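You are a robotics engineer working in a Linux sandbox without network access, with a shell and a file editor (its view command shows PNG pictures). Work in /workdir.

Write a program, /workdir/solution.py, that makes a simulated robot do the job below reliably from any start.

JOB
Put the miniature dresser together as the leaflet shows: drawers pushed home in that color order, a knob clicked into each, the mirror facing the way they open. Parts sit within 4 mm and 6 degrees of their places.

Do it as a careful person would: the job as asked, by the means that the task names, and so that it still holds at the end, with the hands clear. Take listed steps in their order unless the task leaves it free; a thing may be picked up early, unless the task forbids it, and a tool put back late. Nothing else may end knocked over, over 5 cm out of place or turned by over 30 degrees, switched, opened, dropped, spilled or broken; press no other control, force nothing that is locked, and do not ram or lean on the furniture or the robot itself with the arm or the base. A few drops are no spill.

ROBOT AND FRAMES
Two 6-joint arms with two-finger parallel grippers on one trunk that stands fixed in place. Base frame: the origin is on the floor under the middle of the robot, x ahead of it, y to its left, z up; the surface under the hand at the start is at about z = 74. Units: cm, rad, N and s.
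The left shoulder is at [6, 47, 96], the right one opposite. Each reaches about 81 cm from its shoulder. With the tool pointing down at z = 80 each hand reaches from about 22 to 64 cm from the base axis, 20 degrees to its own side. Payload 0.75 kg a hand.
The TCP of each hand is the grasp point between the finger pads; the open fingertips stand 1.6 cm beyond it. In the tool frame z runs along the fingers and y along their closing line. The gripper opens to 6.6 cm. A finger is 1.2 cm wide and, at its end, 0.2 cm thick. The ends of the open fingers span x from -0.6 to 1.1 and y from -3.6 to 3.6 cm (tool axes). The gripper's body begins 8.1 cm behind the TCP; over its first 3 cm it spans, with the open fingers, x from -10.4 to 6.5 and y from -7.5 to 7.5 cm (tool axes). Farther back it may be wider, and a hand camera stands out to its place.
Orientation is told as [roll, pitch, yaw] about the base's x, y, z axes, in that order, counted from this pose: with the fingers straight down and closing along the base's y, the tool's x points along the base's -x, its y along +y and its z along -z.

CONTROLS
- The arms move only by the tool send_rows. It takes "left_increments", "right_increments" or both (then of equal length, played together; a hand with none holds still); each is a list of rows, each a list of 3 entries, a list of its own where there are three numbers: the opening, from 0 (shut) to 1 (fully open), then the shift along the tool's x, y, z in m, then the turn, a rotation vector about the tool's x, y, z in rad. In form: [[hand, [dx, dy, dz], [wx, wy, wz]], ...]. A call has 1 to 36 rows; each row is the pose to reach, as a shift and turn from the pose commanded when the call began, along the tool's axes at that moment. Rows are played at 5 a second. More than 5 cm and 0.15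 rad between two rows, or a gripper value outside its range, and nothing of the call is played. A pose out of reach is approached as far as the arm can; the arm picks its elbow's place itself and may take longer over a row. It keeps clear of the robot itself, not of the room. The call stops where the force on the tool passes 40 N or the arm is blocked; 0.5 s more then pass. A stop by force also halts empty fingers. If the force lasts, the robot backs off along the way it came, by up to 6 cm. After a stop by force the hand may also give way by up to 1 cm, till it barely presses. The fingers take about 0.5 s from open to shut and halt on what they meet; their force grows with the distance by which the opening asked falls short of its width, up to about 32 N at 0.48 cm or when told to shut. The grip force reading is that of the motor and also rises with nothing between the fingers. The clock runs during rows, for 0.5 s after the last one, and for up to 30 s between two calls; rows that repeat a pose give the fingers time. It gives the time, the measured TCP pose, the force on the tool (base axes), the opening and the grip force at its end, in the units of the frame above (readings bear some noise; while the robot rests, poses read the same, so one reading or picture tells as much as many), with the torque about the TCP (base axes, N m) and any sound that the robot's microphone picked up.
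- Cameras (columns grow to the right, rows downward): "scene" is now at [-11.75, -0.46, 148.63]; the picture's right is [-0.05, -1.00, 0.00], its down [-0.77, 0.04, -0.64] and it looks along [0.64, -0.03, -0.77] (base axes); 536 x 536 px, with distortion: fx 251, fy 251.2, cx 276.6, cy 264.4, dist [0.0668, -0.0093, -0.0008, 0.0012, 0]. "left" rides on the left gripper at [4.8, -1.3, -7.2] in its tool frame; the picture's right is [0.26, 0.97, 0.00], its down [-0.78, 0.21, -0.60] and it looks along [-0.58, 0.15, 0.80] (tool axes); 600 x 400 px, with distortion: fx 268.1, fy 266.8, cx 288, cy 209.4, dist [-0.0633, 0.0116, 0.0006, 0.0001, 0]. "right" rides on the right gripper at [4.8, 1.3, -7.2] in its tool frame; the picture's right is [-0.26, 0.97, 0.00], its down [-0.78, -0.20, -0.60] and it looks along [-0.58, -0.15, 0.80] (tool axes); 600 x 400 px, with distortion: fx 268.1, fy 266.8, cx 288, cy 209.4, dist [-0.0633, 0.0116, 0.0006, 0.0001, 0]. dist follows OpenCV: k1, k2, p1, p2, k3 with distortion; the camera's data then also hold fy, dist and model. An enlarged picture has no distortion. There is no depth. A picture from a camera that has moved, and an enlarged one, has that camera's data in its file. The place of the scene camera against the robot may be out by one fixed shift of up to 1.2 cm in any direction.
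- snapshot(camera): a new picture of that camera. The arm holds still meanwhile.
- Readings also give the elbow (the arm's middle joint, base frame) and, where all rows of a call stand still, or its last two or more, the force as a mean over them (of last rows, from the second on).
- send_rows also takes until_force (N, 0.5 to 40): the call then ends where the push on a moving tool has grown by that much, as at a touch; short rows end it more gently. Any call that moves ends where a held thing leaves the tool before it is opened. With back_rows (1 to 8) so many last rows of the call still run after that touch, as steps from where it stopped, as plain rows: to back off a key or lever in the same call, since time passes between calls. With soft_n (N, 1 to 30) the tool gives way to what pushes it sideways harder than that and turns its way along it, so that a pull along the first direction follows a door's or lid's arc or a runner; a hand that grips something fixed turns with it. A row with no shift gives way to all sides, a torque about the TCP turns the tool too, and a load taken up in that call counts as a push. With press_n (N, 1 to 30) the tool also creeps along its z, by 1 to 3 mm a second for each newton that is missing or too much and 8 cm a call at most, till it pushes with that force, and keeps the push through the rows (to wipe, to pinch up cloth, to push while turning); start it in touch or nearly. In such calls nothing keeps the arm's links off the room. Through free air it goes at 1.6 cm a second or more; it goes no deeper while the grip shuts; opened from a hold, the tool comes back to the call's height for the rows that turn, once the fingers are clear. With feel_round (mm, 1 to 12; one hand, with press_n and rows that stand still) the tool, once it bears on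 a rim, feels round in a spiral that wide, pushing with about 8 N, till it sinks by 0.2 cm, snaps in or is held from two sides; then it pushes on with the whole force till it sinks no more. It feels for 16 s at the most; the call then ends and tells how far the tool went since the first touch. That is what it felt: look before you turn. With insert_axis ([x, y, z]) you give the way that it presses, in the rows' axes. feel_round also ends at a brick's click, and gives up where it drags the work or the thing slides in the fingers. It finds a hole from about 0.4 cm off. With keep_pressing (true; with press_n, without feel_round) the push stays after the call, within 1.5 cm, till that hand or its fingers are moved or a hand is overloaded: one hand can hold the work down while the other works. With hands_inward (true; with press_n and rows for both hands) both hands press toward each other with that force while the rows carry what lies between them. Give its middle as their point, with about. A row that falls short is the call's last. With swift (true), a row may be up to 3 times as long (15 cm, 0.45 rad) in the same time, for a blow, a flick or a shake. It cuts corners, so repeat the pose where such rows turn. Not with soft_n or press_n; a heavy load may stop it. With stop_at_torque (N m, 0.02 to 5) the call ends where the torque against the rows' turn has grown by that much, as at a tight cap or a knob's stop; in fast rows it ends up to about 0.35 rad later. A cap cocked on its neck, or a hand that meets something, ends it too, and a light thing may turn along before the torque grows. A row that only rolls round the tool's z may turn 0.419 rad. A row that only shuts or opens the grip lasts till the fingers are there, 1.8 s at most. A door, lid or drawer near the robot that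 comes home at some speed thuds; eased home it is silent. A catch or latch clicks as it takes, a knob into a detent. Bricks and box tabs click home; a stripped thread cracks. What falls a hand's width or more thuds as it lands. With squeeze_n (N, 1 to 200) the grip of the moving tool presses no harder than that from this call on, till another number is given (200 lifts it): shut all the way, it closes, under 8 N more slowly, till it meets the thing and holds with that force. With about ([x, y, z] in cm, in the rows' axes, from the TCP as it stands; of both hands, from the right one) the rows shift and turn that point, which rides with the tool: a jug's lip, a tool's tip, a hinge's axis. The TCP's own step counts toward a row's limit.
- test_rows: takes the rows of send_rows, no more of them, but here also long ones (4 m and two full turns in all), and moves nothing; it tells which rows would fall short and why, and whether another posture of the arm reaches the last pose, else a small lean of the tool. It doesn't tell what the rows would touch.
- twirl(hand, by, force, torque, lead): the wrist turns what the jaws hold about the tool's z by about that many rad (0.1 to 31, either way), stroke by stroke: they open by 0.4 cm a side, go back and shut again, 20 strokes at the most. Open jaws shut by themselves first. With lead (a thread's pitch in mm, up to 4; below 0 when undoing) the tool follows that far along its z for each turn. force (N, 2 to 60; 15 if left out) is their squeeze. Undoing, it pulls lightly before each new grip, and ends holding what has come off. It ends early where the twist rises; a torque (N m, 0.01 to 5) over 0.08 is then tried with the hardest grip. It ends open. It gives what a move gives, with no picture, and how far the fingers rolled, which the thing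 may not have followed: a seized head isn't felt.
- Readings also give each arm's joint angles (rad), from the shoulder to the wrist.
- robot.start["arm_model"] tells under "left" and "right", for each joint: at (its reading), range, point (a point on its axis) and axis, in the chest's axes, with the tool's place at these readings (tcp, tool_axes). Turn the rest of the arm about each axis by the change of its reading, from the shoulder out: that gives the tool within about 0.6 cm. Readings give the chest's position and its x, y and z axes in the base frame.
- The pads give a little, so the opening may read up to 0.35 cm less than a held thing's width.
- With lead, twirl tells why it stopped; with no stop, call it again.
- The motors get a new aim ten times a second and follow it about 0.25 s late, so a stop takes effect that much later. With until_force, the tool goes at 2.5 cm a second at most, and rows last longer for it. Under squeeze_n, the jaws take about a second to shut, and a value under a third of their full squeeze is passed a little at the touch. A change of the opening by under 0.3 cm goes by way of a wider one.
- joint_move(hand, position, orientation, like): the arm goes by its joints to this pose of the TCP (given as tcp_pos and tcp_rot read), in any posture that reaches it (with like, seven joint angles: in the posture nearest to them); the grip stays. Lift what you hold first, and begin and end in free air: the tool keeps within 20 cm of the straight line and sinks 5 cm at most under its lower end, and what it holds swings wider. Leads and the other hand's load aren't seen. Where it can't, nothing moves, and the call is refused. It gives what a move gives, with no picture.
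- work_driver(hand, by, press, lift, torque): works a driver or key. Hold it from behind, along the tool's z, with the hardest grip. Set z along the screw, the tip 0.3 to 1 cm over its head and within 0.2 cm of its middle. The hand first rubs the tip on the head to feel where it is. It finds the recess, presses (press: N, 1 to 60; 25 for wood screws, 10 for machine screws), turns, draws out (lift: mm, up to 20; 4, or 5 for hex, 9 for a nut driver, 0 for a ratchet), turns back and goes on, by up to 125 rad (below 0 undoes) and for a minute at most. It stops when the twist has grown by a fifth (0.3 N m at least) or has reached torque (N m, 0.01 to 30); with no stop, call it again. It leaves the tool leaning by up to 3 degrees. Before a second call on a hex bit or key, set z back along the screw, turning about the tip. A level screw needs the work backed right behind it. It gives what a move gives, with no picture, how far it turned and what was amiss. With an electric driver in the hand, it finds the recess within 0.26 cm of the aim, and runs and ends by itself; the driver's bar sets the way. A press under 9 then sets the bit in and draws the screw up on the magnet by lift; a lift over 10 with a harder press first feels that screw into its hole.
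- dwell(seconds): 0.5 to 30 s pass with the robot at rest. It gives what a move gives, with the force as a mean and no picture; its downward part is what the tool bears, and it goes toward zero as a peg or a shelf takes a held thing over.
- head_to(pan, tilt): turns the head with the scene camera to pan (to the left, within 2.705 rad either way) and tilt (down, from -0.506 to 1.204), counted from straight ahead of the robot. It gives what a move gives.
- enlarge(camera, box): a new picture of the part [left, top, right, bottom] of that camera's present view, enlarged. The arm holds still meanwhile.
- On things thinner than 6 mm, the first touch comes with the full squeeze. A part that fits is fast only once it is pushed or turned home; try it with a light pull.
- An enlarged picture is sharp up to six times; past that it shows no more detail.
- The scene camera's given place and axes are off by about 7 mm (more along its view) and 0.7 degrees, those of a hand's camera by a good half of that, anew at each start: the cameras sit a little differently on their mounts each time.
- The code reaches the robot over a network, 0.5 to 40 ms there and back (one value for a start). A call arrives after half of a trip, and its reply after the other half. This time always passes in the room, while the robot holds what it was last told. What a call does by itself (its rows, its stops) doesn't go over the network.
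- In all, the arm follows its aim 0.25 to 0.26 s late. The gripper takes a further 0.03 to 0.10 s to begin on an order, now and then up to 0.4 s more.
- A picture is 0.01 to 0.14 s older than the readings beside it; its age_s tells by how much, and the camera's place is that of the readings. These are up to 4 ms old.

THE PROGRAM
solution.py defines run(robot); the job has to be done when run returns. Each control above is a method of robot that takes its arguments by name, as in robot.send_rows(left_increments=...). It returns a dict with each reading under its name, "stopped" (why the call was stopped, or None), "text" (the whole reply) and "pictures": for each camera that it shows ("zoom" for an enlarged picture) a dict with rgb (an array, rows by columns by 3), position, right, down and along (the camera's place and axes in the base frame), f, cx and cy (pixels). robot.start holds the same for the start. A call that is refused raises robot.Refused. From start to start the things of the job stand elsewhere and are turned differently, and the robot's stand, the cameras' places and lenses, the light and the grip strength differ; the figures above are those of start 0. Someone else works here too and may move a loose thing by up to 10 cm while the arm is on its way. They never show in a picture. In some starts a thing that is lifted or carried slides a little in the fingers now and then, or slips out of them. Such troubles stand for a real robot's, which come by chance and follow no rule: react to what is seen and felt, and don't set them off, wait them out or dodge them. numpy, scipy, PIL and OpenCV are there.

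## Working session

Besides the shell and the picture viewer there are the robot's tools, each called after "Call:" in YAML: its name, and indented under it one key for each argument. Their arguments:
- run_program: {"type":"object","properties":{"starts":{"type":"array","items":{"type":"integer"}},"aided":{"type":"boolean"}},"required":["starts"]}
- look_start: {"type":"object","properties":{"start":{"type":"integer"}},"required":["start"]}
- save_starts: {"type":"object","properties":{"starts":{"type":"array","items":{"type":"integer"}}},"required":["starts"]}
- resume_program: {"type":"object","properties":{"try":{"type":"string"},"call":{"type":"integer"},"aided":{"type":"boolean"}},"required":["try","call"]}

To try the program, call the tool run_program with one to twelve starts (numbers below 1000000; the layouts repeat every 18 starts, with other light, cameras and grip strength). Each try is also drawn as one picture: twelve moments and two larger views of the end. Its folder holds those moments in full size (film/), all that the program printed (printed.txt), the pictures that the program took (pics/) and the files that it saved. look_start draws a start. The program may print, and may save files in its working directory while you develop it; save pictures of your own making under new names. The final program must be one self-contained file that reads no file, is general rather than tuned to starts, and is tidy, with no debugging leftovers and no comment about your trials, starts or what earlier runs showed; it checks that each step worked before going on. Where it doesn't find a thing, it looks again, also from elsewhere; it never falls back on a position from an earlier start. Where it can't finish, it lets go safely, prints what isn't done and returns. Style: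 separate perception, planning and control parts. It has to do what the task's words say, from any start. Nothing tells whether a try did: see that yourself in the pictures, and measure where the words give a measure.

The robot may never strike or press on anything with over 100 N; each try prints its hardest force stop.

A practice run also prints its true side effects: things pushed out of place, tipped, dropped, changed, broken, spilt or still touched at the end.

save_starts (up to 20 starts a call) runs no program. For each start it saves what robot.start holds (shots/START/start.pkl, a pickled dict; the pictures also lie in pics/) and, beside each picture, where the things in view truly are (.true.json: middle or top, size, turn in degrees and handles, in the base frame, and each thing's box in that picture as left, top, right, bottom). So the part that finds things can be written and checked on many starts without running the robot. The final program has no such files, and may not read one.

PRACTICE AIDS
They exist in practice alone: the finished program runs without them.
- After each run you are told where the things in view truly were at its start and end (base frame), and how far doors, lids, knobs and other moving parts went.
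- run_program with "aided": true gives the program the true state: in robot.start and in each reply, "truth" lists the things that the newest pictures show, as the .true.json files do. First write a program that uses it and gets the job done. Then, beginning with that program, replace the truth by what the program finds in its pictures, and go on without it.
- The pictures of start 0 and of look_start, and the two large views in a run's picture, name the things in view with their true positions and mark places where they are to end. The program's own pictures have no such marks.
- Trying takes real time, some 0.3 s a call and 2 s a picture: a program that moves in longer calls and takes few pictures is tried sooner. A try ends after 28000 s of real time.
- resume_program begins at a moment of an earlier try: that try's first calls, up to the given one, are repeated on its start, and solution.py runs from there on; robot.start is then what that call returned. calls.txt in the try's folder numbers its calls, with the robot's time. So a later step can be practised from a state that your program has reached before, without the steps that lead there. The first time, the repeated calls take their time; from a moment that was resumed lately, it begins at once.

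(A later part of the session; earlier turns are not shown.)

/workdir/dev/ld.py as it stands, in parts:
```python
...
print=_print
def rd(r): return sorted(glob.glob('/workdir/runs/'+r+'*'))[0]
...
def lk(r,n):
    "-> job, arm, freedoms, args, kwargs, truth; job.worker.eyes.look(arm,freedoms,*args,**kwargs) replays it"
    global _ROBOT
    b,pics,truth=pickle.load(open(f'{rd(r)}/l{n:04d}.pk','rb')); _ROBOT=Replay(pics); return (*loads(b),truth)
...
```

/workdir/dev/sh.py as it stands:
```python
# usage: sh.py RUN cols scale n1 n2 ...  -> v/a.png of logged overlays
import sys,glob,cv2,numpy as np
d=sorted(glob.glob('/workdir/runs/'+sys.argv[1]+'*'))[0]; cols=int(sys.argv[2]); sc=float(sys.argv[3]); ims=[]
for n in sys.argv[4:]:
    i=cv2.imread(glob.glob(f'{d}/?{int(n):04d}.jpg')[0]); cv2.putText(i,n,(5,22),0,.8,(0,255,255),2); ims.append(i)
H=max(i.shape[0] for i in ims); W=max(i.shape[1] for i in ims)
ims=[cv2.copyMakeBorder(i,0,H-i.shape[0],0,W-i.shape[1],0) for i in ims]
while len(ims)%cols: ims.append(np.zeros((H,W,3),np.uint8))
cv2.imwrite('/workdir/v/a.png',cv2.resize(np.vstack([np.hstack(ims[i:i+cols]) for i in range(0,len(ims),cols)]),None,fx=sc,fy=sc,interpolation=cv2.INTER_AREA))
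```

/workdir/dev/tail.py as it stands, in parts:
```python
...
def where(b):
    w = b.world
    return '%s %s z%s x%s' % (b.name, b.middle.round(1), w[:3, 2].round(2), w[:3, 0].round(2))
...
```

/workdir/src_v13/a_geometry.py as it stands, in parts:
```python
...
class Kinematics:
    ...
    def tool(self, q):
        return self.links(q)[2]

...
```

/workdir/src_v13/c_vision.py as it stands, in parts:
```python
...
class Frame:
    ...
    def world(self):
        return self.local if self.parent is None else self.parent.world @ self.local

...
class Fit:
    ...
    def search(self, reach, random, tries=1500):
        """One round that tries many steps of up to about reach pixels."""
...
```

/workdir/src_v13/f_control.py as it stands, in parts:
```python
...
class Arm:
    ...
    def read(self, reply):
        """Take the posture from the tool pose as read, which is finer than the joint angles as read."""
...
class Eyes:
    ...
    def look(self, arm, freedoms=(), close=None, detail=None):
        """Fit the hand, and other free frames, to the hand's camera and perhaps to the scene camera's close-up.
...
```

View /workdir/runs/030_start56/film.png

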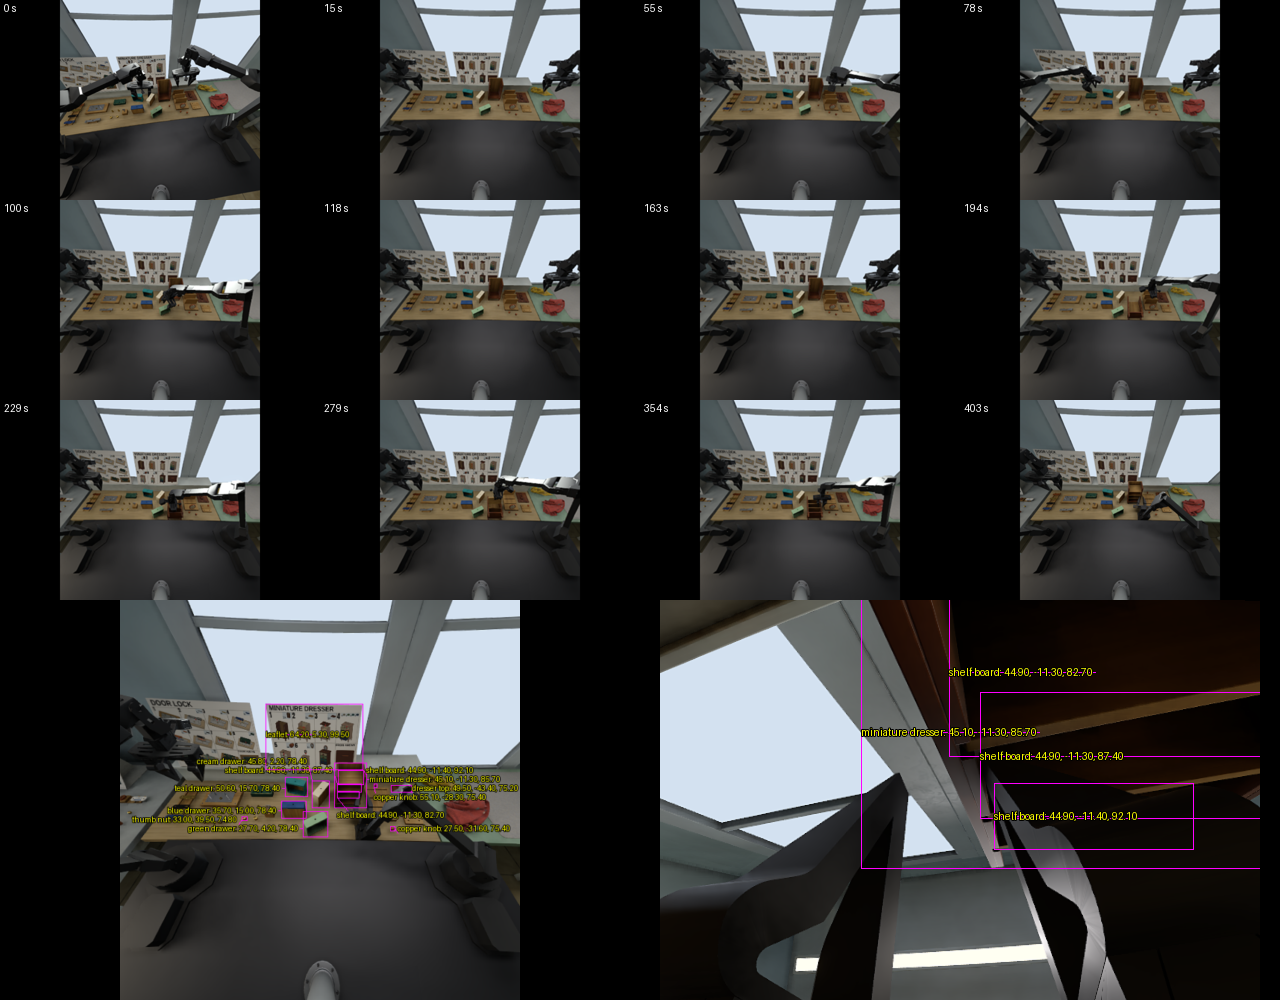

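```bash
cd /workdir; for d in runs/029_* runs/030_* runs/026_*; do echo -n "$d: "; awk '/^== 5 stand|^== [0-9]+ stand the/{f=1;next} /^== /{f=0} f' $d/trace.txt | grep -E "plan carcass|carcass q|FAIL" | sed -E 's/.*plan carcass (r|l)[a-z]* last=(T|F)[a-z]* from (\[[^]]*\]) along (\[[^]]*\]) to (\[[^]]*\]) along (\[[^]]*\]).*/\1 \5 \6/; s/.*carcass q([-0-9.]*) ([0-9.]*) ([0-9.]*).*/| \3/' | tr '\n' ' ' | cut -c1-150; echo; done
```

```text
runs/029_start36: r [41. -6. 86.] [ 0.97  0.   -0.26] | 0.1 | 3.0 | 0.1 | 0.1 

runs/029_start41:    #239 look r FAIL hand 0.00 0.0 | knob q0.00 0.00 0.0  4.0s  l [41.  9. 89.] [1. 0. 0.] | 0.1 | 1.4 | 0.1 | 0.3 

runs/029_start42: l [41.  6. 86.] [ 0.97  0.   -0.26] | 0.1 | 1.4 | 0.1 | 0.1 

runs/029_start43: r [41. -8. 86.] [ 0.97  0.   -0.26] | 0.1 | 0.0 | 0.0 | 0.0 l [41.  4. 89.] [1. 0. 0.] | 0.1 | 11.6 | 6.5 | 0.4 

runs/029_start45: r [41. -9. 86.] [ 0.97  0.   -0.26] | 0.1 | 1.5 | 0.0 | 0.1 

runs/029_start46: l [41.  7. 89.] [1. 0. 0.] | 0.2 | 1.3 | 0.1 | 0.2 

runs/029_start49: l [41. 12. 86.] [ 0.97  0.   -0.26] | 0.1 | 1.7 | 0.0 | 0.4 

runs/029_start50: l [41. 13. 90.] [ 0.97  0.   -0.26] | 0.1 | 1.0 | 0.2 | 0.1 

runs/029_start51: l [41.  9. 86.] [ 0.97  0.   -0.26] | 0.1 | 1.3 | 0.1 | 0.1 

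runs/029_start52: l [41.  6. 86.] [ 0.97  0.   -0.26] | 0.1 | 1.4 | 0.1 | 0.2 

runs/029_start53: l [41.  7. 86.] [ 0.97  0.   -0.26] | 0.1 | 1.7 | 0.1 | 0.4 

runs/029_start57: r [ 41. -14.  86.] [ 0.97  0.   -0.26] | 0.1 | 1.7 | 0.2 | 0.2 

runs/030_start41: l [41.  9. 86.] [ 0.97  0.   -0.26] | 0.1 | 0.1 | 1.7 | 0.1 | 0.3 

runs/030_start46: l [41.  7. 86.] [ 0.97  0.   -0.26] | 0.2 | 1.9 | 0.0 | 0.3 

runs/030_start49: l [41. 12. 86.] [ 0.97  0.   -0.26] | 0.2 | 1.7 | 0.0 | 0.0 

runs/030_start55: r [41. -8. 86.] [ 0.97  0.   -0.26] | 0.1 | 1.2 | 0.2 | 0.5 

runs/030_start56: r [ 41. -17.  86.] [ 0.97  0.   -0.26] | 0.1 | 30.7 | 9.4 | 0.3 

runs/030_start58: l [41.  9. 86.] [ 0.97  0.   -0.26] | 0.1 | 2.1 | 0.1 | 0.2 

runs/030_start59: l [41.  8. 86.] [ 0.97  0.   -0.26] | 0.1 | 3.0 | 0.1 | 0.4 

runs/030_start62: r [41. -8. 86.] [ 0.97  0.   -0.26] | 0.2 | 0.1 | 1.6 | 0.0 | 0.2 

runs/030_start64: l [41.  7. 86.] [ 0.97  0.   -0.26] | 0.3 | 14.4 | 3.9 | 0.2    #327 look l FAIL hand 0.00 0.0  1.6s  

runs/030_start65: l [41. 10. 86.] [ 0.97  0.   -0.26] | 0.2 | 2.5 | 0.2 | 0.2 

runs/030_start66: l [41.  8. 90.] [1. 0. 0.] | 0.4 | 4.8 | 1.8 | 0.2 

runs/030_start67: l [41. 13. 86.] [ 0.97  0.   -0.26] | 0.4 | 1.5 | 0.2 | 0.7 

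runs/026_start22: l [41.  8. 86.] [ 0.97  0.   -0.26] | 0.1 | 1.9 | 0.0 | 0.2 

runs/026_start23: 
runs/026_start24: 
runs/026_start29: l [41.  7. 86.] [ 0.97  0.   -0.26] | 0.2 | 1.9 | 0.1 | 0.4 

runs/026_start31: 
runs/026_start33: 
runs/026_start39: r [ 41. -13.  86.] [ 0.97  0.   -0.26] | 0.2 | 1.4 | 0.2 | 0.2 

runs/026_start44: r [ 41. -10.  86.] [ 0.97  0.   -0.26] | 0.3 | 1.1 | 0.3 | 0.4 
```

```bash
cd /workdir; grep -n -A22 "== 5 stand" runs/030_start64/trace.txt | cut -c1-200; cat src/b_shapes.py | sed -n 60,150p
```

```text
192:== 5 stand the carcass up  #274 t=437 real=831
193-   plan carcass left last=True from [37.  7. 83.] along [-0.28  0.01 -0.96] to [41.  7. 86.] along [ 0.97  0.   -0.26] cam [-0.26 -0.   -0.97] 0.3s
194-   #276 look l 0.79/444 hand 0.12 0.4 | carcass q0.79 0.11 0.3  1.9s 
195-   #279 fingers (0,) -> 0.88
196-   #282 look l 0.85/283 0.86/418 hand 0.08 0.2 | carcass q0.74 2.86 14.4  27.5s WIDE
197-   #285 look l 0.83/272 0.88/527 hand 0.04 0.2 | carcass q0.76 0.81 3.9  3.9s 
198-   #288 fingers (3.0,) -> 2.97
199-   #289 REACH ["row 3 (row 3: the arm would meet the robot's body; short by 0.9 cm and 0.0 rad)"]
200-   #289 TEXT the left forearm leant on something, up to 6 N
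201-   #290 TEXT the left forearm leant on something, up to 5 N
202-   #292 look l 0.86/314 0.86/568 hand 0.05 0.3 | carcass q0.73 0.36 0.2  4.9s 
203-   #296 found cream [31.2 18.7 78.5] z[ 0.82 -0.57  0.  ] x[-0.57 -0.82 -0.  ]
204-   #296 survey missing ['carcass', 'shelf', 'shelf', 'shelf'] moved [('cream', 1.3)] 98.0s
205:== 5 stand the carcass up  #296 t=474 real=1016
206-   #299 survey missing ['carcass', 'shelf', 'shelf', 'shelf'] moved [] 105.8s
207-   #301 look l 0.68/212 hand 0.03 0.1  2.2s 
208-   #304 look r 0.78/330 hand 0.06 0.1  1.6s 
209-   #307 look l 0.88/121 hand 0.06 0.1  1.2s 
210-   #309 look l 0.82/196 hand 0.11 0.3  1.7s 
211-   #311 look l 0.70/169 hand 0.09 0.2  1.7s 
212-   #314 look r 0.86/221 hand 0.12 0.2  1.7s 
213-   #316 look r 0.81/169 hand 0.12 0.2  1.1s 
214-   #319 look l 0.70/157 hand 0.08 0.3  1.4s 
215-   #322 look r 0.86/143 hand 0.06 0.2  1.3s 
216-   #324 look r 0.83/391 hand 0.11 0.2  1.9s 
217-   #327 look l FAIL hand 0.00 0.0  1.6s 
218-stand the carcass up: the carcass is not to be found
219:== 5 stand the carcass up  #328 t=788 real=1823 c50
220-   #334 survey missing ['carcass', 'shelf', 'shelf', 'shelf'] moved [] 58.9s
221-   #337 survey missing ['carcass', 'shelf', 'shelf', 'shelf'] moved [] 74.8s
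222-   #339 look l 0.67/217 hand 0.04 0.1  1.6s 
223-   #342 look r 0.77/332 hand 0.03 0.1  1.2s 
224-   #345 look l 0.87/129 hand 0.03 0.1  1.1s 
225-   #347 look l 0.82/198 hand 0.11 0.4  1.1s 
226-   #349 look l 0.90/81 hand 0.02 0.1  1.2s 
227-   #352 look r 0.87/220 hand 0.11 0.2  1.7s 
228-   #354 look r 0.83/169 hand 0.11 0.1  1.5s 
229-   #357 look l 0.75/251 hand 0.02 0.1  1.6s 
230-   #359 look l 0.79/151 hand 0.08 0.1  1.4s 
231-   #362 look r 0.82/391 hand 0.08 0.2  1.2s 
232-   #364 look r 0.86/146 hand 0.10 0.2  1.5s 
233-stand the carcass up: the carcass is not to be found
234:== 5 stand the carcass up  #364 t=1056 real=2330 c51
235-   #370 survey missing ['carcass', 'shelf', 'shelf', 'shelf'] moved [] 41.1s
236-   #373 survey missing ['carcass', 'shelf', 'shelf', 'shelf'] moved [] 75.0s
237-   #375 look l 0.69/219 hand 0.03 0.1  1.6s 
238-   #378 look r 0.77/331 hand 0.04 0.1  1.5s 
239-   #381 look l 0.85/129 hand 0.04 0.1  1.0s 
240-   #383 look l 0.63/311 hand 0.09 0.2  1.6s 
241-   #385 look l 0.81/193 hand 0.11 0.2  1.1s 
242-   #387 look l 0.89/83 hand 0.04 0.1  1.5s 
243-   #390 look r 0.87/216 hand 0.09 0.2  1.4s 
244-   #392 look r 0.83/171 hand 0.11 0.1  1.2s 
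245-   #395 look l 0.72/220 hand 0.02 0.1  1.0s 
246-   #397 look l 0.79/156 hand 0.08 0.3  1.4s 
247-   #400 look r 0.82/394 hand 0.07 0.1  1.1s 
248-   #402 look r 0.88/161 hand 0.09 0.2  1.3s 
249-stand the carcass up: the carcass is not to be found
250:== 5 stand the carcass up  #402 t=1342 real=2862 c52
251-   #408 survey missing ['carcass', 'shelf', 'shelf', 'shelf'] moved [] 33.6s
252-   #411 survey missing ['carcass', 'shelf', 'shelf', 'shelf'] moved [] 58.0s
253-   #413 look l 0.71/218 hand 0.04 0.1  1.2s 
254-   #416 look r 0.76/332 hand 0.06 0.2  1.1s 
255-   #419 look l 0.83/136 hand 0.03 0.0  1.1s 
256-   #421 look l 0.63/314 hand 0.09 0.4  1.5s 
257-   #423 look l 0.83/193 hand 0.12 0.3  1.3s 
258-   #425 look l 0.89/84 hand 0.05 0.1  1.1s 
259-   #428 look r 0.87/218 hand 0.09 0.3  1.3s 
260-   #430 look r 0.84/168 hand 0.13 0.2  1.5s 
261-   #433 look l 0.71/239 hand 0.04 0.2  1.2s 
262-   #435 look l 0.79/156 hand 0.07 0.3  1.3s 
263-   #438 look r 0.82/395 hand 0.08 0.2  1.2s 
264-   #440 look r 0.88/155 hand 0.10 0.1  1.2s 
265-stand the carcass up: the carcass is not to be found
266:== 5 stand the carcass up  #440 t=1622 real=3336 c53
267-   #446 survey missing ['carcass', 'shelf', 'shelf', 'shelf'] moved [] 33.5s
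268-   #449 survey missing ['carcass', 'shelf', 'shelf', 'shelf'] moved [] 52.3s
269-   #451 look l 0.62/225 hand 0.04 0.2  1.2s 
270-   #454 look r 0.77/337 hand 0.05 0.1  1.2s 
271-   #457 look l 0.87/127 hand 0.07 0.1  1.0s 
272-   #459 look l 0.63/313 hand 0.09 0.2  1.3s 
273-   #461 look l 0.83/196 hand 0.11 0.3  1.2s 
274-   #463 look l 0.88/81 hand 0.05 0.1  1.0s 
275-   #466 look r 0.88/219 hand 0.09 0.2  1.1s 
276-   #468 look r 0.82/174 hand 0.11 0.2  1.4s 
277-   #471 look l 0.73/225 hand 0.03 0.1  1.0s 
278-   #473 look l 0.79/156 hand 0.07 0.2  1.3s 
279-   #476 look r 0.81/392 hand 0.05 0.1  1.1s 
280-   #478 look r 0.88/160 hand 0.10 0.1  1.5s 
281-stand the carcass up: the carcass is not to be found
282:== 5 stand the carcass up  #478 t=1908 real=3794 c54
283-   #484 survey missing ['carcass', 'shelf', 'shelf', 'shelf'] moved [] 36.3s
284-   #487 survey missing ['carcass', 'shelf', 'shelf', 'shelf'] moved [] 60.4s
285-   #489 look l 0.65/225 hand 0.03 0.1  1.4s 
286-   #492 look r 0.76/334 hand 0.04 0.2  1.7s 
287-   #495 look l 0.88/126 hand 0.03 0.2  1.1s 
288-   #497 look l 0.62/309 hand 0.08 0.2  3.4s 
289-   #499 look l 0.82/190 hand 0.10 0.3  1.3s 
290-   #501 look l 0.90/84 hand 0.03 0.1  1.1s 
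291-   #504 look r 0.87/227 hand 0.09 0.2  1.1s 
292-   #506 look r 0.82/172 hand 0.10 0.2  1.0s 
293-   #509 look l 0.72/246 hand 0.04 0.1  1.1s 
294-   #511 look l 0.79/154 hand 0.07 0.1  1.3s 
295-   #514 look r 0.83/391 hand 0.07 0.2  1.1s 
296-   #516 look r 0.88/161 hand 0.10 0.2  1.1s 
297-stand the carcass up: the carcass is not to be found
298-== end #516 t=2193 real=4266
            for k in range(len(rings) - 1) if profile[k + 1][0] > profile[k][0]]


def mark(outline, axis, level, outward, material=HOLE):
    """A hole or an inlay, drawn as a film on a face."""
    return prism(outline, axis, level - 0.01 * outward, level + 0.004 * outward, material, round_sides=True, rims=(False, True))


def balance(points, centre, up):
    """The direction, near the given one, that points up when points with their weight at this centre have come to rest."""
    planes = ConvexHull(points).equations
    for _ in range(2):
        up = -planes[(planes[:, :3] @ up / (planes[:, :3] @ centre + planes[:, 3])).argmax(), :3]
    return up


class Shape:
    """The pieces that a camera sees, and the boxes (low corner, high corner) that a hand must keep off.

    A stance is a way of resting on the bench: the shape's own direction that then points up, and the
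    angle after which it looks the same again when it is turned on the spot. The usual stances come first.
    """

    def __init__(self, name, pieces, boxes=None, stances=(), usual=1, paints=None, weight=None):
        self.name, self.pieces, self.usual = name, pieces, usual
        self.paints = paints or (pieces[0].material,)
        self.points = np.vstack([piece.points for piece in pieces])
        self.low, self.high = self.points.min(0), self.points.max(0)
        self.centre, self.radius = (self.low + self.high) / 2, norm(self.high - self.low) / 2
        self.hull = self.points[ConvexHull(self.points).vertices]
        self.stances = [(balance(self.hull, self.centre if weight is None else weight, np.asarray(up, float)), period) for up, period in stances]
        self.boxes = np.array([(self.low, self.high)] if boxes is None else boxes, float)
        self.edges = [np.concatenate(column) for column in zip(*(piece.edges for piece in pieces))]


# The carcass stands on its origin; x runs across it, y toward its back.
WALL_IN, WALL_OUT, FRONT, BACK, FLOOR, CROWN = 5.42, 6.3, -4.75, 4.27, 4.28, 22.58
GROOVES, GROOVE_WIDTH = (8.8, 13.5, 18.2), 0.62
BAYS = (6.27, 10.98, 15.68, 20.38)
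DOWELS = [(x, y) for x in (-5.86, 5.86) for y in (-2.85, 2.85)]
DEPTH, DRAWER_PLAY, LEG_Y, OVERHANG = 8.9, 0.5, 4.16, 0.7
BOSS_Y, BOSS_TOP, PLATE = 1.15, 2.4, 0.79
PEG, TAB = 0.79, 1.2
COLOUR_ORDER = (("cream", CREAM), ("green", GREEN), ("teal", TEAL), ("blue", BLUE))


def carcass_shape():
    pieces = [prism(rounded(6.68, 5.08, 0.3, steps=1), 2, 3.56, FLOOR, MAHOGANY),
              block((-WALL_OUT, WALL_OUT), (BACK, BACK + 0.5), (FLOOR, CROWN), OAK)]
    cuts = [FLOOR] + [z + way * GROOVE_WIDTH / 2 for z in GROOVES for way in (-1, 1)] + [CROWN]
    leg = [(0, 0.6), (0.37, 0.75), (0.79, 0.5), (2.16, 0.91), (2.88, 0.63), (3.56, 0.89)]
    for side in (-1, 1):
        pieces.append(block((side * 5.83, side * WALL_OUT), (FRONT, BACK), (FLOOR, CROWN), MAHOGANY))
        pieces += [block((side * WALL_IN, side * 5.83), (FRONT, BACK), cuts[k:k + 2], MAHOGANY) for k in (0, 2, 4, 6)]
        for y in (-LEG_Y, LEG_Y):
            pieces += lathe(leg, MAHOGANY, (side * 5.6, y), 10)
    for spot in DOWELS:
        pieces += lathe([(CROWN, 0.31), (CROWN + 0.4, 0.31), (CROWN + 0.77, 0.14)], OAK, spot, 10)
    return Shape("carcass", pieces, [((-6.7, -5.1, 0), (6.7, 5.1, FLOOR)), ((-WALL_OUT, BACK, FLOOR), (WALL_OUT, BACK + 0.5, CROWN)),
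                                     ((-WALL_OUT, FRONT, FLOOR), (-WALL_IN, BACK, CROWN + 0.5)),
                                     ((WALL_IN, FRONT, FLOOR), (WALL_OUT, BACK, CROWN + 0.5))],
                 stances=[(up, 360) for up in (Z, -Y, X, -X, Y)], paints=(MAHOGANY, OAK))


def drawer_shape(name, paint):
    """The origin is the middle of the front; the axes are those of the carcass."""
    pieces = [block((-5.3, 5.3), (0, 0.9), (-2, 2), paint), mark(ellipse(0.33, 0.33, count=12), 1, 0, -1),
              block((-5.2, 5.2), (0.9, 8.6), (-1.99, -1.59), OAK), block((-5, 5), (8.48, DEPTH), (-1.8, 1.69), paint)]
    pieces += [block((side * 5.2, side * 4.8), (0.9, 8.6), (-1.59, 1.7), paint) for side in (-1, 1)]
    boxes = [((-5.3, 0, -2), (5.3, 0.9, 2)), ((-5.2, 0, -2), (5.2, DEPTH, -1.6)), ((-5.2, 8.5, -2), (5.2, DEPTH, 1.7)),
             ((-5.2, 0, -2), (-4.8, DEPTH, 1.7)), ((4.8, 0, -2), (5.2, DEPTH, 1.7))]
    return Shape(name, pieces, boxes, stances=[(up, 360) for up in (-Y, Z, -Z, X, -X, Y)])


def top_shape():
    pieces = [prism(rounded(7, 5.45, 0.5), 2, 0, PLATE, MAHOGANY),
              prism(rounded(3.48, 1.15, 0.45, (0, BOSS_Y)), 2, PLATE, BOSS_TOP, MAHOGANY),
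              mark(rounded(1.67, 0.32, 0.3, (0, BOSS_Y)), 2, BOSS_TOP, 1)]
    pieces += [mark(ellipse(0.34, 0.34, spot, 12), 2, level, way) for spot in DOWELS for level, way in ((PLATE, 1), (0, -1))]
    return Shape("top", pieces, [((-7, -5.45, 0), (7, 5.45, PLATE)), ((-3.5, BOSS_Y - 1.15, PLATE), (3.5, BOSS_Y + 1.15, BOSS_TOP))],
                 stances=[(Z, 360), ((0, -0.3, -1), 360), (-Z, 360)])


def mirror_shape():
    """The origin is the end of the tab; the glass faces -y."""
    centre = (0, 4.63)
    return Shape("mirror", [prism(ellipse(2.9, 3.47, centre, 32), 1, -0.355, 0.355, COPPER),
                            mark(ellipse(2.29, 2.83, centre, 32), 1, -0.355, -1, GLASS),
                            block((-2, 2), (-0.355, 0.355), (TAB, 2.0), COPPER), block((-1.5, 1.5), (-0.2, 0.2), (0, TAB), COPPER)],
                 stances=[(-Y, 360), (Y, 360)], usual=2)
```

```bash
cd /workdir; cat > dev/t101.py <<'E'
exec(open('/workdir/dev/ld.py').read())
import re
for d in sorted(glob.glob('/workdir/runs/029_*')+glob.glob('/workdir/runs/030_*')):
    log=pickle.load(open(d+'/log.pkl','rb'))[1]
    tr=open(d+'/trace.txt').read()
    m=re.search(r'== \d+ stand the carcass up.*?plan carcass (\w+).*?#(\d+) fingers \(0,\).*?carcass q\S+ \S+ (\S+)',tr,re.S)
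    if not m: continue
    side,n=m.group(1),int(m.group(2))
    out=[]
    for k,name,kw,r in log:
        if n<=k<=n+2 and name=='send_rows': out.append((k,r[side+'_grip_force'],r[side+'_gripper_width'],r[side+'_ft_force'][2]))
    print(d[-12:],m.group(3),out)
E
OMP_NUM_THREADS=1 python dev/t101.py; grep -n "PINCH\b\|FINGER_SECTIONS =\|FINGER_TAPER =" -A1 src/b_shapes.py | head -30
```

```text
/029_start36 3.0 [(163, 24.5, 0.89, 4.7), (164, 23.7, 0.89, 0.7)]
/029_start41 1.4 [(252, 32.3, 0.86, 4.0), (253, 31.8, 0.88, 1.9)]
/029_start42 1.4 [(214, 30.3, 0.87, 3.1), (215, 30.0, 0.87, 0.8)]
/029_start43 0.0 [(196, 20.3, 0.9, 4.2), (197, 20.0, 0.9, 3.8)]
/029_start45 1.5 [(191, 31.5, 0.86, 5.5), (192, 30.8, 0.86, 1.0)]
/029_start46 1.3 [(286, 29.9, 0.86, 5.5), (287, 30.0, 0.87, 2.5)]
/029_start49 1.7 [(238, 32.9, 0.87, 4.8), (239, 33.9, 0.87, 1.0)]
/029_start50 1.0 [(208, 33.4, 0.88, 6.4), (209, 33.1, 0.88, 1.0)]
/029_start51 1.3 [(232, 33.1, 0.86, 5.9), (233, 32.8, 0.86, 0.4)]
/029_start52 1.4 [(181, 29.7, 0.87, 5.8), (182, 29.8, 0.87, 1.9)]
/029_start53 1.7 [(229, 33.6, 0.86, 4.0), (230, 32.3, 0.86, 2.1)]
/029_start57 1.7 [(214, 32.9, 0.86, 6.2), (215, 33.4, 0.86, 1.8)]
/030_start41 1.7 [(260, 31.8, 0.86, 5.2), (261, 31.9, 0.86, 1.5)]
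/030_start46 1.9 [(246, 29.4, 0.86, 4.5), (247, 30.3, 0.87, 0.2)]
/030_start49 1.7 [(359, 32.8, 0.87, 5.7), (360, 32.9, 0.87, 2.0)]
/030_start55 1.2 [(190, 32.8, 0.86, 2.4), (191, 33.4, 0.86, 0.3)]
/030_start56 30.7 [(207, 24.1, 0.87, 5.0), (208, 23.8, 0.87, 7.3)]
/030_start58 2.1 [(257, 33.1, 0.87, 3.0), (258, 33.0, 0.87, 2.1)]
/030_start59 3.0 [(234, 29.2, 0.88, 5.8), (235, 28.7, 0.88, 0.3)]
/030_start62 1.6 [(231, 30.4, 0.86, 5.8), (232, 29.6, 0.86, 2.4)]
/030_start64 14.4 [(279, 21.9, 0.88, 5.2), (280, 21.9, 0.88, 2.5)]
/030_start65 2.5 [(240, 33.2, 0.88, 4.1), (241, 32.9, 0.88, 1.5)]
/030_start66 4.8 [(219, 21.7, 0.87, 2.8), (220, 21.1, 0.89, 1.6)]
/030_start67 1.5 [(215, 33.0, 0.86, 3.7), (216, 33.0, 0.86, 1.4)]
181:FINGER_SECTIONS = np.array([(1.59, -0.18, 0.85, 0.0, 0.1), (-2.68, -1.65, 1.67, 0.4, 2.1), (-5.5, -2.65, 2.43, 0.68, 2.74), (-8.1, -2.2, 2.4, 0.7, 2.8)])
182:PINCH, FINGER_TAPER = np.array([0.33, 0.0, 1.6]), 0.094
183-
```

```bash
cd /workdir; grep -n -B6 -A3 "missed the knob" runs/030_start49/trace.txt | cut -c1-190 | head -50; echo; grep -n -B8 "missed the knob" runs/030_start66/trace.txt | cut -c1-190 | head -40; grep -h "plan knob" runs/030_start67/trace.txt | cut -c1-170
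```

```text
518-   #768 front []
519-   #768 survey missing [] moved [] 6.6s
520-== 17 fit the cream drawer's knob  #768 t=1344 real=2605
521-   plan knob right last=True from [ 47. -27.  76.] along [-0.34  0.   -0.94] to [40.  4. 94.] along [0.3  0.88 0.36] cam [ 0.95 -0.27 -0.13] 8.0s
522-   #770 look r 0.80/148 hand 0.10 0.2 | knob q0.81 0.01 0.5  1.1s 
523-   #772 fingers (0,) -> 0.00
524:fit the cream drawer's knob: the fingers missed the knob
525-== 17 fit the cream drawer's knob  #772 t=1357 real=2625 c50
526-   #774 fingers (3.0,) -> 3.00
527-   #781 front []
528-   #781 survey missing [] moved [] 6.1s
529-   plan knob right last=True from [ 47. -27.  76.] along [-0.34  0.   -0.94] to [40.  4. 94.] along [0.3  0.88 0.36] cam [ 0.95 -0.27 -0.13] 4.0s
530-   #783 look r 0.81/150 hand 0.06 0.2 | knob q0.83 0.01 0.0  1.2s 
531-   #785 fingers (0,) -> 0.00
532:fit the cream drawer's knob: the fingers missed the knob
533-== 17 fit the cream drawer's knob  #785 t=1377 real=2654 c51
534-   #787 fingers (3.0,) -> 3.00
535-   #794 front []
536-   #794 survey missing [] moved [] 6.1s
537-   plan knob right last=True from [ 47. -27.  76.] along [-0.34  0.   -0.94] to [40.  4. 94.] along [0.3  0.88 0.36] cam [ 0.95 -0.27 -0.13] 4.8s
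538-   #796 look r 0.81/149 hand 0.07 0.2 | knob q0.83 0.01 0.4  1.3s 
539-   #798 fingers (0,) -> 0.00
540:fit the cream drawer's knob: the fingers missed the knob
541-== 17 fit the cream drawer's knob  #798 t=1398 real=2684 c52
542-   #800 fingers (3.0,) -> 3.00
543-   #807 front []
544-   #807 survey missing [] moved [] 6.8s
545-   plan knob right last=True from [ 47. -27.  76.] along [-0.34 -0.   -0.94] to [40.  4. 94.] along [0.3  0.88 0.36] cam [ 0.95 -0.27 -0.13] 8.3s
546-   #809 look r 0.82/151 hand 0.06 0.2 | knob q0.81 0.00 0.2  1.3s 
547-   #811 fingers (0,) -> 0.00
548:fit the cream drawer's knob: the fingers missed the knob
549-== 17 fit the cream drawer's knob  #811 t=1420 real=2720 c53
550-   #813 fingers (3.0,) -> 3.00
551-   #820 front []
552-   #820 survey missing [] moved [] 5.8s
553-   plan knob right last=True from [ 47. -27.  76.] along [-0.34 -0.   -0.94] to [40.  4. 94.] along [0.3  0.88 0.36] cam [ 0.95 -0.27 -0.13] 4.7s
554-   #822 look r 0.82/149 hand 0.05 0.2 | knob q0.82 0.01 0.2  1.3s 
555-   #824 fingers (0,) -> 0.00
556:fit the cream drawer's knob: the fingers missed the knob
557-== 17 fit the cream drawer's knob  #824 t=1440 real=2750 c54
558-   #826 fingers (3.0,) -> 3.00
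559-   #833 front []
560-   #833 survey missing [] moved [] 5.7s
561-   plan knob right last=True from [ 47. -27.  76.] along [-0.34 -0.   -0.94] to [40.  4. 94.] along [0.3  0.88 0.36] cam [ 0.95 -0.27 -0.13] 4.6s
562-   #835 look r 0.82/148 hand 0.06 0.2 | knob q0.82 0.01 0.0  1.3s 
563-   #837 fingers (0,) -> 0.00
564:fit the cream drawer's knob: the fingers missed the knob
565-== 17 fit the cream drawer's knob  #837 t=1461 real=2780 c55
566-   #839 fingers (3.0,) -> 3.00
567-   #846 front []

350-   #572 fingers (4.2,) -> 4.24
351-   #579 front []
352-   #579 survey missing [] moved [] 5.8s
353-== 17 fit the cream drawer's knob  #579 t=1137 real=2455
354-   plan knob right last=True from [ 47. -24.  76.] along [-0.34  0.   -0.94] to [40.  0. 95.] along [ 0.34  0.03 -0.94] cam [0.94 0.09 0.34] 4.5s
355-   #581 look r 0.81/167 hand 0.05 0.5 | knob q0.80 0.03 0.8  1.5s 
356-   #583 STOP stopped in row 1 (right hand): the force on the tool passed its limit at 40 N (the readings are from after the stop); the commanded pose is now the measured one
357-   #583 fingers (0,) -> 0.00
358:fit the cream drawer's knob: the fingers missed the knob
359-== 17 fit the cream drawer's knob  #583 t=1150 real=2473 c50
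360-   #585 fingers (3.0,) -> 3.00
361-   #592 front []
362-   #592 survey missing [] moved [] 8.5s
363-   plan knob right last=True from [ 47. -24.  76.] along [-0.34  0.01 -0.94] to [40.  0. 95.] along [ 0.34  0.03 -0.94] cam [0.94 0.09 0.34] 7.8s
364-   #594 look r 0.82/161 hand 0.07 0.5 | knob q0.82 0.04 0.3  1.3s 
365-   #596 STOP stopped in row 1 (right hand): the force on the tool passed its limit at 40 N (the readings are from after the stop); the commanded pose is now the measured one
366-   #596 fingers (0,) -> 0.00
367:fit the cream drawer's knob: the fingers missed the knob
368-== 17 fit the cream drawer's knob  #596 t=1172 real=2511 c51
369-   #598 fingers (3.0,) -> 3.00
370-   #605 front []
371-   #605 survey missing [] moved [] 6.2s
372-   plan knob right last=True from [ 47. -24.  76.] along [-0.34  0.01 -0.94] to [40.  0. 95.] along [ 0.34  0.03 -0.94] cam [0.94 0.09 0.34] 4.8s
373-   #607 look r 0.81/166 hand 0.05 0.4 | knob q0.82 0.03 0.3  1.4s 
374-   #609 fingers (0,) -> 0.00
375:fit the cream drawer's knob: the fingers missed the knob
   plan knob right last=True from [44.  6. 77.] along [ 0.59  0.25 -0.77] to [ 43. -22.  78.] along [-0.24  0.59 -0.77] cam [ 0.29 -0.71 -0.64] 9.4s
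   plan knob right last=True from [ 34. -27.  77.] along [-0.5  -0.   -0.87] to [39.  6. 81.] along [ 0.86  0.2  -0.46] cam [-0.5   0.32 -0.8 ] 2.9s
   plan knob right last=True from [ 43. -22.  78.] along [-0.25  0.59 -0.77] to [39.  7. 85.] along [ 0.76  0.25 -0.59] cam [ 0.64 -0.29  0.71] 8.4s
   plan knob right last=True from [60. -9. 77.] along [ 0.46  0.19 -0.87] to [39.  7. 90.] along [ 0.87  0.45 -0.19] cam [ 0.49 -0.8   0.33] 7.1s
   plan knob right last=False from [ 47. -27.  76.] along [ 0.26  0.   -0.97] to [ 50. -30.  76.] along [-0.   -0.26 -0.97] cam [ 0.    0.97 -0.26] 7.8s
   plan knob right last=True from [ 51. -31.  76.] along [-0.    0.64 -0.77] to [39.  7. 95.] along [ 0.65  0.29 -0.71] cam [ 0.76 -0.26  0.59] 2.8s
```

```bash
cd /workdir; cat > dev/t102.py <<'E'
exec(open('/workdir/dev/ld.py').read())
for r,n in (('030_start49',770),('030_start66',581)):
    job,arm,fr,a,k,truth=lk(r,n)
    job.worker.eyes.look(arm,fr,*a,**k)
    kn=fr[0].node
    print(where(kn),kn.world[:3,3],'rack',job.scene.rack.world[:3,3],'holder',job.scene.holder.world[:3,3])
    for t in truth:
        if 'knob' in t['name'] and t['centre'][2]<77: print({k:v for k,v in t.items() if k not in('box',)})
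    log=pickle.load(open(rd(r)+'/log.pkl','rb'))[1]
    for m,name,kw,rep in log:
        if n<m<=n+3 and name=='send_rows': print(m,rep['right_tcp_pos'],rep['right_tcp_rot'],rep['right_ft_force'],rep['right_gripper_width'],rep['right_grip_force'])
    print('tool',arm.tool[:3,3],'read',arm.motors.tool(arm.q)[:3,3], arm.tool[:3,:3])
E
OMP_NUM_THREADS=1 python dev/t102.py; sed -n 150,194p src/b_shapes.py; python - <<'E'
import cv2,numpy as np
a=cv2.imread('/workdir/runs/030_start49/l0770.jpg');b=cv2.imread('/workdir/runs/030_start66/l0581.jpg')
cv2.imwrite('/workdir/v/a.png',np.hstack([a,b]))
E
```

```text
knob [ 45.6 -27.4  74.8] z[ 1. -0.  0.] x[-0. -1.  0.] [ 44.97 -27.38  74.84] rack [47.91 -9.79 73.99] holder [ 39.75 -24.16  74.  ]
{'name': 'copper knob', 'centre': [45.9, -26.3, 74.8], 'size': [1.7, 1.7, 2.8], 'yaw': 91.0, 'tilt': 90, 'foot_top_z': [73.7, 76.0]}
771 [48.52, -26.17, 77.8] [0.065, 0.306, -0.002] [-1.9, -1.5, 21.7] 3.06 0.0
772 [48.52, -26.18, 77.77] [0.063, 0.302, -0.002] [-2.8, -2.1, 22.2] 0.0 23.1
tool [ 48.28 -27.59  80.01] read [ 48.6  -26.25  80.14] [[-0.94  0.01 -0.35]
 [ 0.01  1.   -0.  ]
 [ 0.35 -0.01 -0.94]]
knob [ 45.4 -23.6  74.8] z[ 1.   -0.03  0.  ] x[-0.03 -1.   -0.  ] [ 44.79 -23.63  74.84] rack [ 47.54 -14.37  74.  ] holder [ 39.57 -28.88  74.  ]
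{'name': 'copper knob', 'centre': [45.8, -23.0, 74.8], 'size': [1.7, 1.7, 2.8], 'yaw': 89.0, 'tilt': 90, 'foot_top_z': [73.8, 75.8]}
582 [48.24, -22.73, 77.48] [-0.021, 0.293, 0.01] [-6.5, -3.6, 19.7] 2.96 0.1
583 [47.83, -22.54, 77.35] [-0.026, 0.3, 0.003] [-1.1, 0.1, 0.5] 0.0 0.1
tool [ 48.38 -23.69  80.05] read [ 48.85 -23.11  79.72] [[-0.94  0.01 -0.34]
 [ 0.    1.    0.01]
 [ 0.34  0.01 -0.94]]


def knob_shape():
    """The origin is where the peg meets the flange."""
    return Shape("knob", lathe([(-PEG, 0.195), (0.1 - PEG, 0.297), (0, 0.297)], STEEL, count=12)
                 + lathe([(0, 0.65), (0.2, 0.65), (0.41, 0.4), (0.71, 0.4), (0.91, 0.856), (1.72, 0.856), (1.97, 0.61)], COPPER, count=20),
                 stances=[(Z, 0), (-Z, 0), (X, 360)], usual=3, paints=(COPPER,), weight=1.1 * Z)


# Where the parts belong: in the carcass's frame, and for a knob in its drawer's.
SHELF_SEATS = [shift(0, BACK - DEPTH / 2, z) for z in GROOVES]
DRAWER_SEATS = [shift(0, BACK - DEPTH, z) for z in reversed(BAYS)]
TOP_SEAT, MIRROR_SEAT, KNOB_SEAT = shift(z=CROWN), shift(0, BOSS_Y + 0.1, CROWN + BOSS_TOP - TAB), spin(X, np.pi / 2)

HOLDER_HOLES, HOLDER_HEIGHT = [(x, y) for x in (-2.5, 2.5) for y in (-2.5, 2.5)], 1.2
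RACK_SLOTS, RACK_HEIGHT, SLOT_DEPTH = (-8.88, -2.88, 3.12, 9.12), 1.6, 1.4
EDGE_BEFORE_RACK, SILL_BEHIND_RACK, SILL_HEIGHT = 20.5, 14.6, 11.0

CARCASS, TOP, MIRROR, KNOB = carcass_shape(), top_shape(), mirror_shape(), knob_shape()
DRAWERS = [drawer_shape(name, paint) for name, paint in COLOUR_ORDER]
SHELF = Shape("shelf", [prism(rounded(5.75, DEPTH / 2, 0.23, steps=1), 2, -0.25, 0.25, OAK)], stances=[(Z, 180)])
RACK = Shape("rack", [block((-10.47, 10.47), (-6.6, 6.6), (0, RACK_HEIGHT), OAK)], stances=[(Z, 360)])
HOLDER = Shape("holder", [block((-4.19, 4.19), (-4.19, 4.19), (0, HOLDER_HEIGHT), OAK)]
               + [mark(ellipse(0.34, 0.34, spot, 12), 2, HOLDER_HEIGHT, 1) for spot in HOLDER_HOLES], stances=[(Z, 90)])
# The bench has its origin on its front edge, the window sill on the bench under its lip. Leaflets lean on it, left of the rack.
WORKTOP = Shape("bench", [block((0, 54), (-90, 90), (-3, 0), BENCH)], [((-3, -120, -10), (70, 120, 0))])
SILL = Shape("sill", [block((0, 16), (-100, 22), (SILL_HEIGHT - 1.2, SILL_HEIGHT), UNKNOWN)],
             [((0, -120, SILL_HEIGHT - 1.2), (30, 120, SILL_HEIGHT)), ((2, -120, 0), (30, 120, SILL_HEIGHT))])
LEAFLETS, LEAFLETS_ON_SILL = Shape("leaflets", [block((0, 15), (9.5, 120), (0, 30), UNKNOWN)]), shift(z=SILL_HEIGHT) @ spin(Y, 0.26)

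# The hand, in the tool frame. A finger's sections are (z, lowest x, highest x, inner y, outer y).
FINGER_SECTIONS = np.array([(1.59, -0.18, 0.85, 0.0, 0.1), (-2.68, -1.65, 1.67, 0.4, 2.1), (-5.5, -2.65, 2.43, 0.68, 2.74), (-8.1, -2.2, 2.4, 0.7, 2.8)])
PINCH, FINGER_TAPER = np.array([0.33, 0.0, 1.6]), 0.094


def finger_shape(side):
    rings = [[(a, side * i, z), (b, side * i, z), (b, side * o, z), (a, side * o, z)] for z, a, b, i, o in FINGER_SECTIONS]
    return Shape("finger", [Piece(rings[k], rings[k + 1], ROBOT) for k in range(len(rings) - 1)])


FINGERS = {side: finger_shape(side) for side in (-1, 1)}
PALM = Shape("palm", [prism([(-1.8, -7.7), (1.8, -7.7), (3.2, 0), (1.8, 7.7), (-1.8, 7.7), (-3.2, 0)], 2, -11.2, -8.1, ROBOT),
                      block((-3, 3), (-3, 3), (-21, -11.2), ROBOT), block((-10.6, -3), (-2.6, 2.6), (-16, -10), ROBOT)])
LENS = Shape("lens", [block((-1.3, 1.3), (-1.3, 3.0), (-2.4, -0.3), ROBOT)])
LIMB = Shape("limb", [block((-3.5, 3.5), (-3.5, 3.5), (-3, 33), ROBOT)])
```

View /workdir/v/a.png

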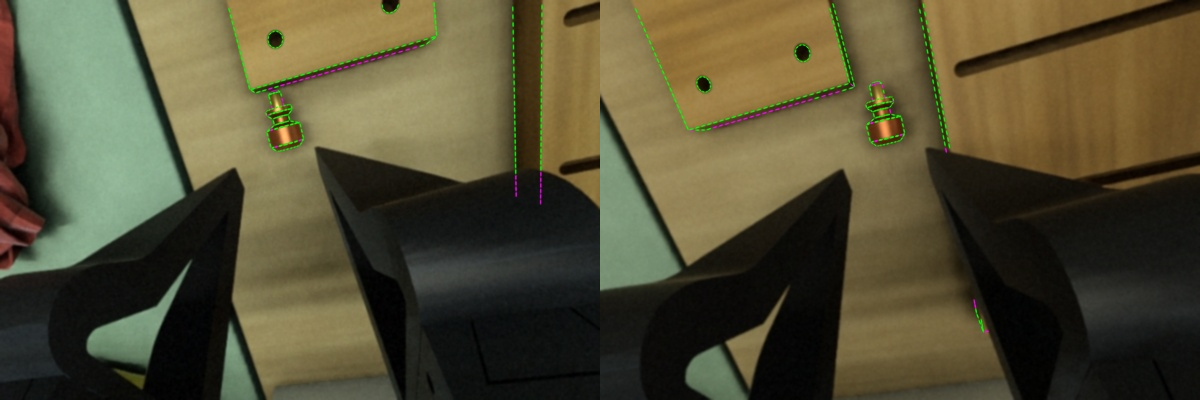

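```bash
cd /workdir; awk '/^== 17/{f=1} f' runs/030_start59/trace.txt | cut -c1-175 | head -48; echo ------; awk '/^== 1 lay/{f=1} f' runs/030_start41/trace.txt | grep -E "^==|plan cream|cream|STOP|^lay|^fit" | cut -c1-175 | head -40
```

```text
== 17 fit the cream drawer's knob  #622 t=1051 real=2074
   plan knob right last=False from [ 35. -22.  76.] along [-0.01  0.26 -0.97] to [28. -3. 76.] along [ 0.    0.26 -0.97] cam [ 0.   -0.97 -0.26] 3.8s
   #624 look r 0.79/419 hand 0.01 0.4 | knob q0.76 0.03 0.7  1.6s 
   #627 fingers (0,) -> 1.57
   #630 look r 0.83/83 hand 0.09 0.2 | knob q0.79 0.14 0.6  1.8s 
   #632 fingers (3.0,) -> 2.97
   #634 look r 0.81/115 hand 0.05 0.1 | knob q0.80 0.09 0.2  1.5s 
   #639 front []
   #639 survey missing [] moved [] 7.3s
   plan knob left last=True from [28. -2. 76.] along [ 0.   -0.64 -0.77] to [39.  2. 95.] along [ 0.64 -0.01 -0.77] cam [ 0.77 -0.01  0.64] 2.1s
   #641 look l FAIL hand 0.00 0.0 | knob q0.00 0.00 0.0  2.4s 
fit the cream drawer's knob: the knob is not where it was thought to be
== 17 fit the cream drawer's knob  #641 t=1089 real=2135 c50
   #648 confirm 0.77 -> 0.84 knob [38.1 -3.6 74.8] z[-0.41 -0.91 -0.  ] x[ 0. -0.  1.]
   #648 found knob [38.1 -3.6 74.8] z[-0.41 -0.91 -0.  ] x[ 0. -0.  1.]
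   #649 front []
   #649 survey missing [] moved [] 11.8s
fit the cream drawer's knob: no way to move the knob
== 17 fit the cream drawer's knob  #649 t=1096 real=2158 c51
   #655 front []
   #655 survey missing [] moved [] 6.8s
fit the cream drawer's knob: no way to move the knob
== 17 fit the cream drawer's knob  #655 t=1103 real=2173 c52
   #661 front []
   #661 survey missing [] moved [] 6.6s
fit the cream drawer's knob: no way to move the knob
== 17 fit the cream drawer's knob  #661 t=1108 real=2187 c53
   #667 front []
   #667 survey missing [] moved [] 7.3s
fit the cream drawer's knob: no way to move the knob
== 17 fit the cream drawer's knob  #667 t=1114 real=2203 c54
   #673 front []
   #673 survey missing [] moved [] 6.5s
fit the cream drawer's knob: no way to move the knob
== 17 fit the cream drawer's knob  #673 t=1120 real=2216 c55
   #679 front []
   #679 survey missing [] moved [] 8.6s
fit the cream drawer's knob: no way to move the knob
   #685 front []
   #685 survey missing [] moved [] 6.9s
Not done: fit the cream drawer's knob; fit the mirror
== end #685 t=1132 real=2246
------
== 1 lay the carcass down  #40 t=84 real=153
   plan cream left last=True from [46. 15. 83.] along [ 0.69 -0.14 -0.71] to [31. 41. 83.] along [-0.35 -0.61 -0.71] cam [ 0.35  0.61 -0.71] 2.9s
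   #42 look l 0.81/331 hand 0.12 0.3 | cream q0.89 0.09 0.1  3.0s 
   #48 look l 0.76/342 hand 0.13 0.2 | cream q0.71 0.13 3.8  7.4s 
   #49 STOP stopped in row 6 (left hand): the force on the tool passed its limit at 40 N (the readings are from after the stop); the commanded pose is now the measured one
   #52 look l FAIL hand 0.00 0.0 | cream q0.00 0.00 0.0  6.7s 
   #56 survey missing ['cream'] moved [] 26.3s
   #74 survey missing ['cream'] moved [] 50.7s
   #102 survey missing ['cream'] moved [] 45.8s
   #123 survey missing ['cream'] moved [] 30.3s
== 2 fit shelf 1  #123 t=262 real=596
   #159 survey missing ['cream'] moved [] 41.6s
== 3 fit shelf 2  #159 t=332 real=762
   #189 survey missing ['cream'] moved [] 49.9s
== 4 fit shelf 3  #189 t=398 real=924
   #223 survey missing ['cream'] moved [] 38.7s
== 5 stand the carcass up  #223 t=467 real=1056
   #253 survey missing ['cream'] moved [] 54.4s
   #277 survey missing ['cream'] moved [] 69.4s
== 9 fit the top  #277 t=572 real=1323
   #294 survey missing ['cream'] moved [] 56.4s
   #325 survey missing ['cream'] moved [] 52.9s
== 10 fit the cream drawer  #325 t=664 real=1527
   #329 survey missing ['cream'] moved [] 75.0s
   #351 found cream [28.6 36.5 79.3] z[ 0.89 -0.46 -0.  ] x[-0.01 -0.01  1.  ]
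   plan cream left last=False from [31. 41. 85.] along [-0.32 -0.62 -0.72] to [23.  8. 83.] along [ 0.71 -0.   -0.71] cam [-0.71  0.   -0.71] 1.0s
   #353 look l FAIL hand 0.00 0.0 | cream q0.00 0.00 0.0  2.6s 
fit the cream drawer: the cream is not where it was thought to be
== 10 fit the cream drawer  #353 t=844 real=1887 c50
   #360 survey missing ['cream'] moved [] 39.2s
   #364 survey missing ['cream'] moved [] 40.0s
   #388 found cream [28.5 36.3 79.3] z[ 0.89 -0.46 -0.  ] x[-0.01 -0.01  1.  ]
   plan cream left last=False from [31. 40. 85.] along [-0.32 -0.62 -0.72] to [24. 12. 83.] along [-0.   -0.71 -0.71] cam [-0.   -0.71  0.71] 0.5s
   #390 look l 0.65/266 hand 0.16 0.4 | cream q0.56 1.35 0.6  5.5s WIDE
   #392 look l FAIL hand 0.00 0.0 | cream q0.00 0.00 0.0  2.7s 
fit the cream drawer: the cream is not where it was thought to be
== 10 fit the cream drawer  #392 t=1011 real=2189 c51
   #399 survey missing ['cream'] moved [] 31.4s
   #403 survey missing ['cream'] moved [] 27.4s
   #410 found cream [26.9 42.1 79.3] z[ 0.2  -0.98  0.  ] x[-0.01 -0.    1.  ]
```

```bash
cd /workdir; python dev/sh.py 030_start41 2 1 48 52; cp v/a.png v/b.png; python - <<'E'
import cv2,numpy as np
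a=cv2.imread('/workdir/runs/030_start41/s0040.jpg') 
import glob
f=sorted(glob.glob('/workdir/runs/030_start41/s*.jpg'))[:3]; print(f)
a=cv2.imread(f[0]); c=cv2.imread('/workdir/runs/030_start41/s0056.jpg'); print(a.shape)
b=cv2.imread('/workdir/v/b.png')
H=a.shape[0]; w=a.shape[1]
top=np.hstack([cv2.resize(i[:, :w//2],(600,int(600*H/(w//2)))) for i in (a,c)])
cv2.imwrite('/workdir/v/a.png',np.vstack([top,b[:,:1200]]))
E
```

```text
['/workdir/runs/030_start41/s0011.jpg', '/workdir/runs/030_start41/s0040.jpg', '/workdir/runs/030_start41/s0056.jpg']
(535, 1024, 3)
```

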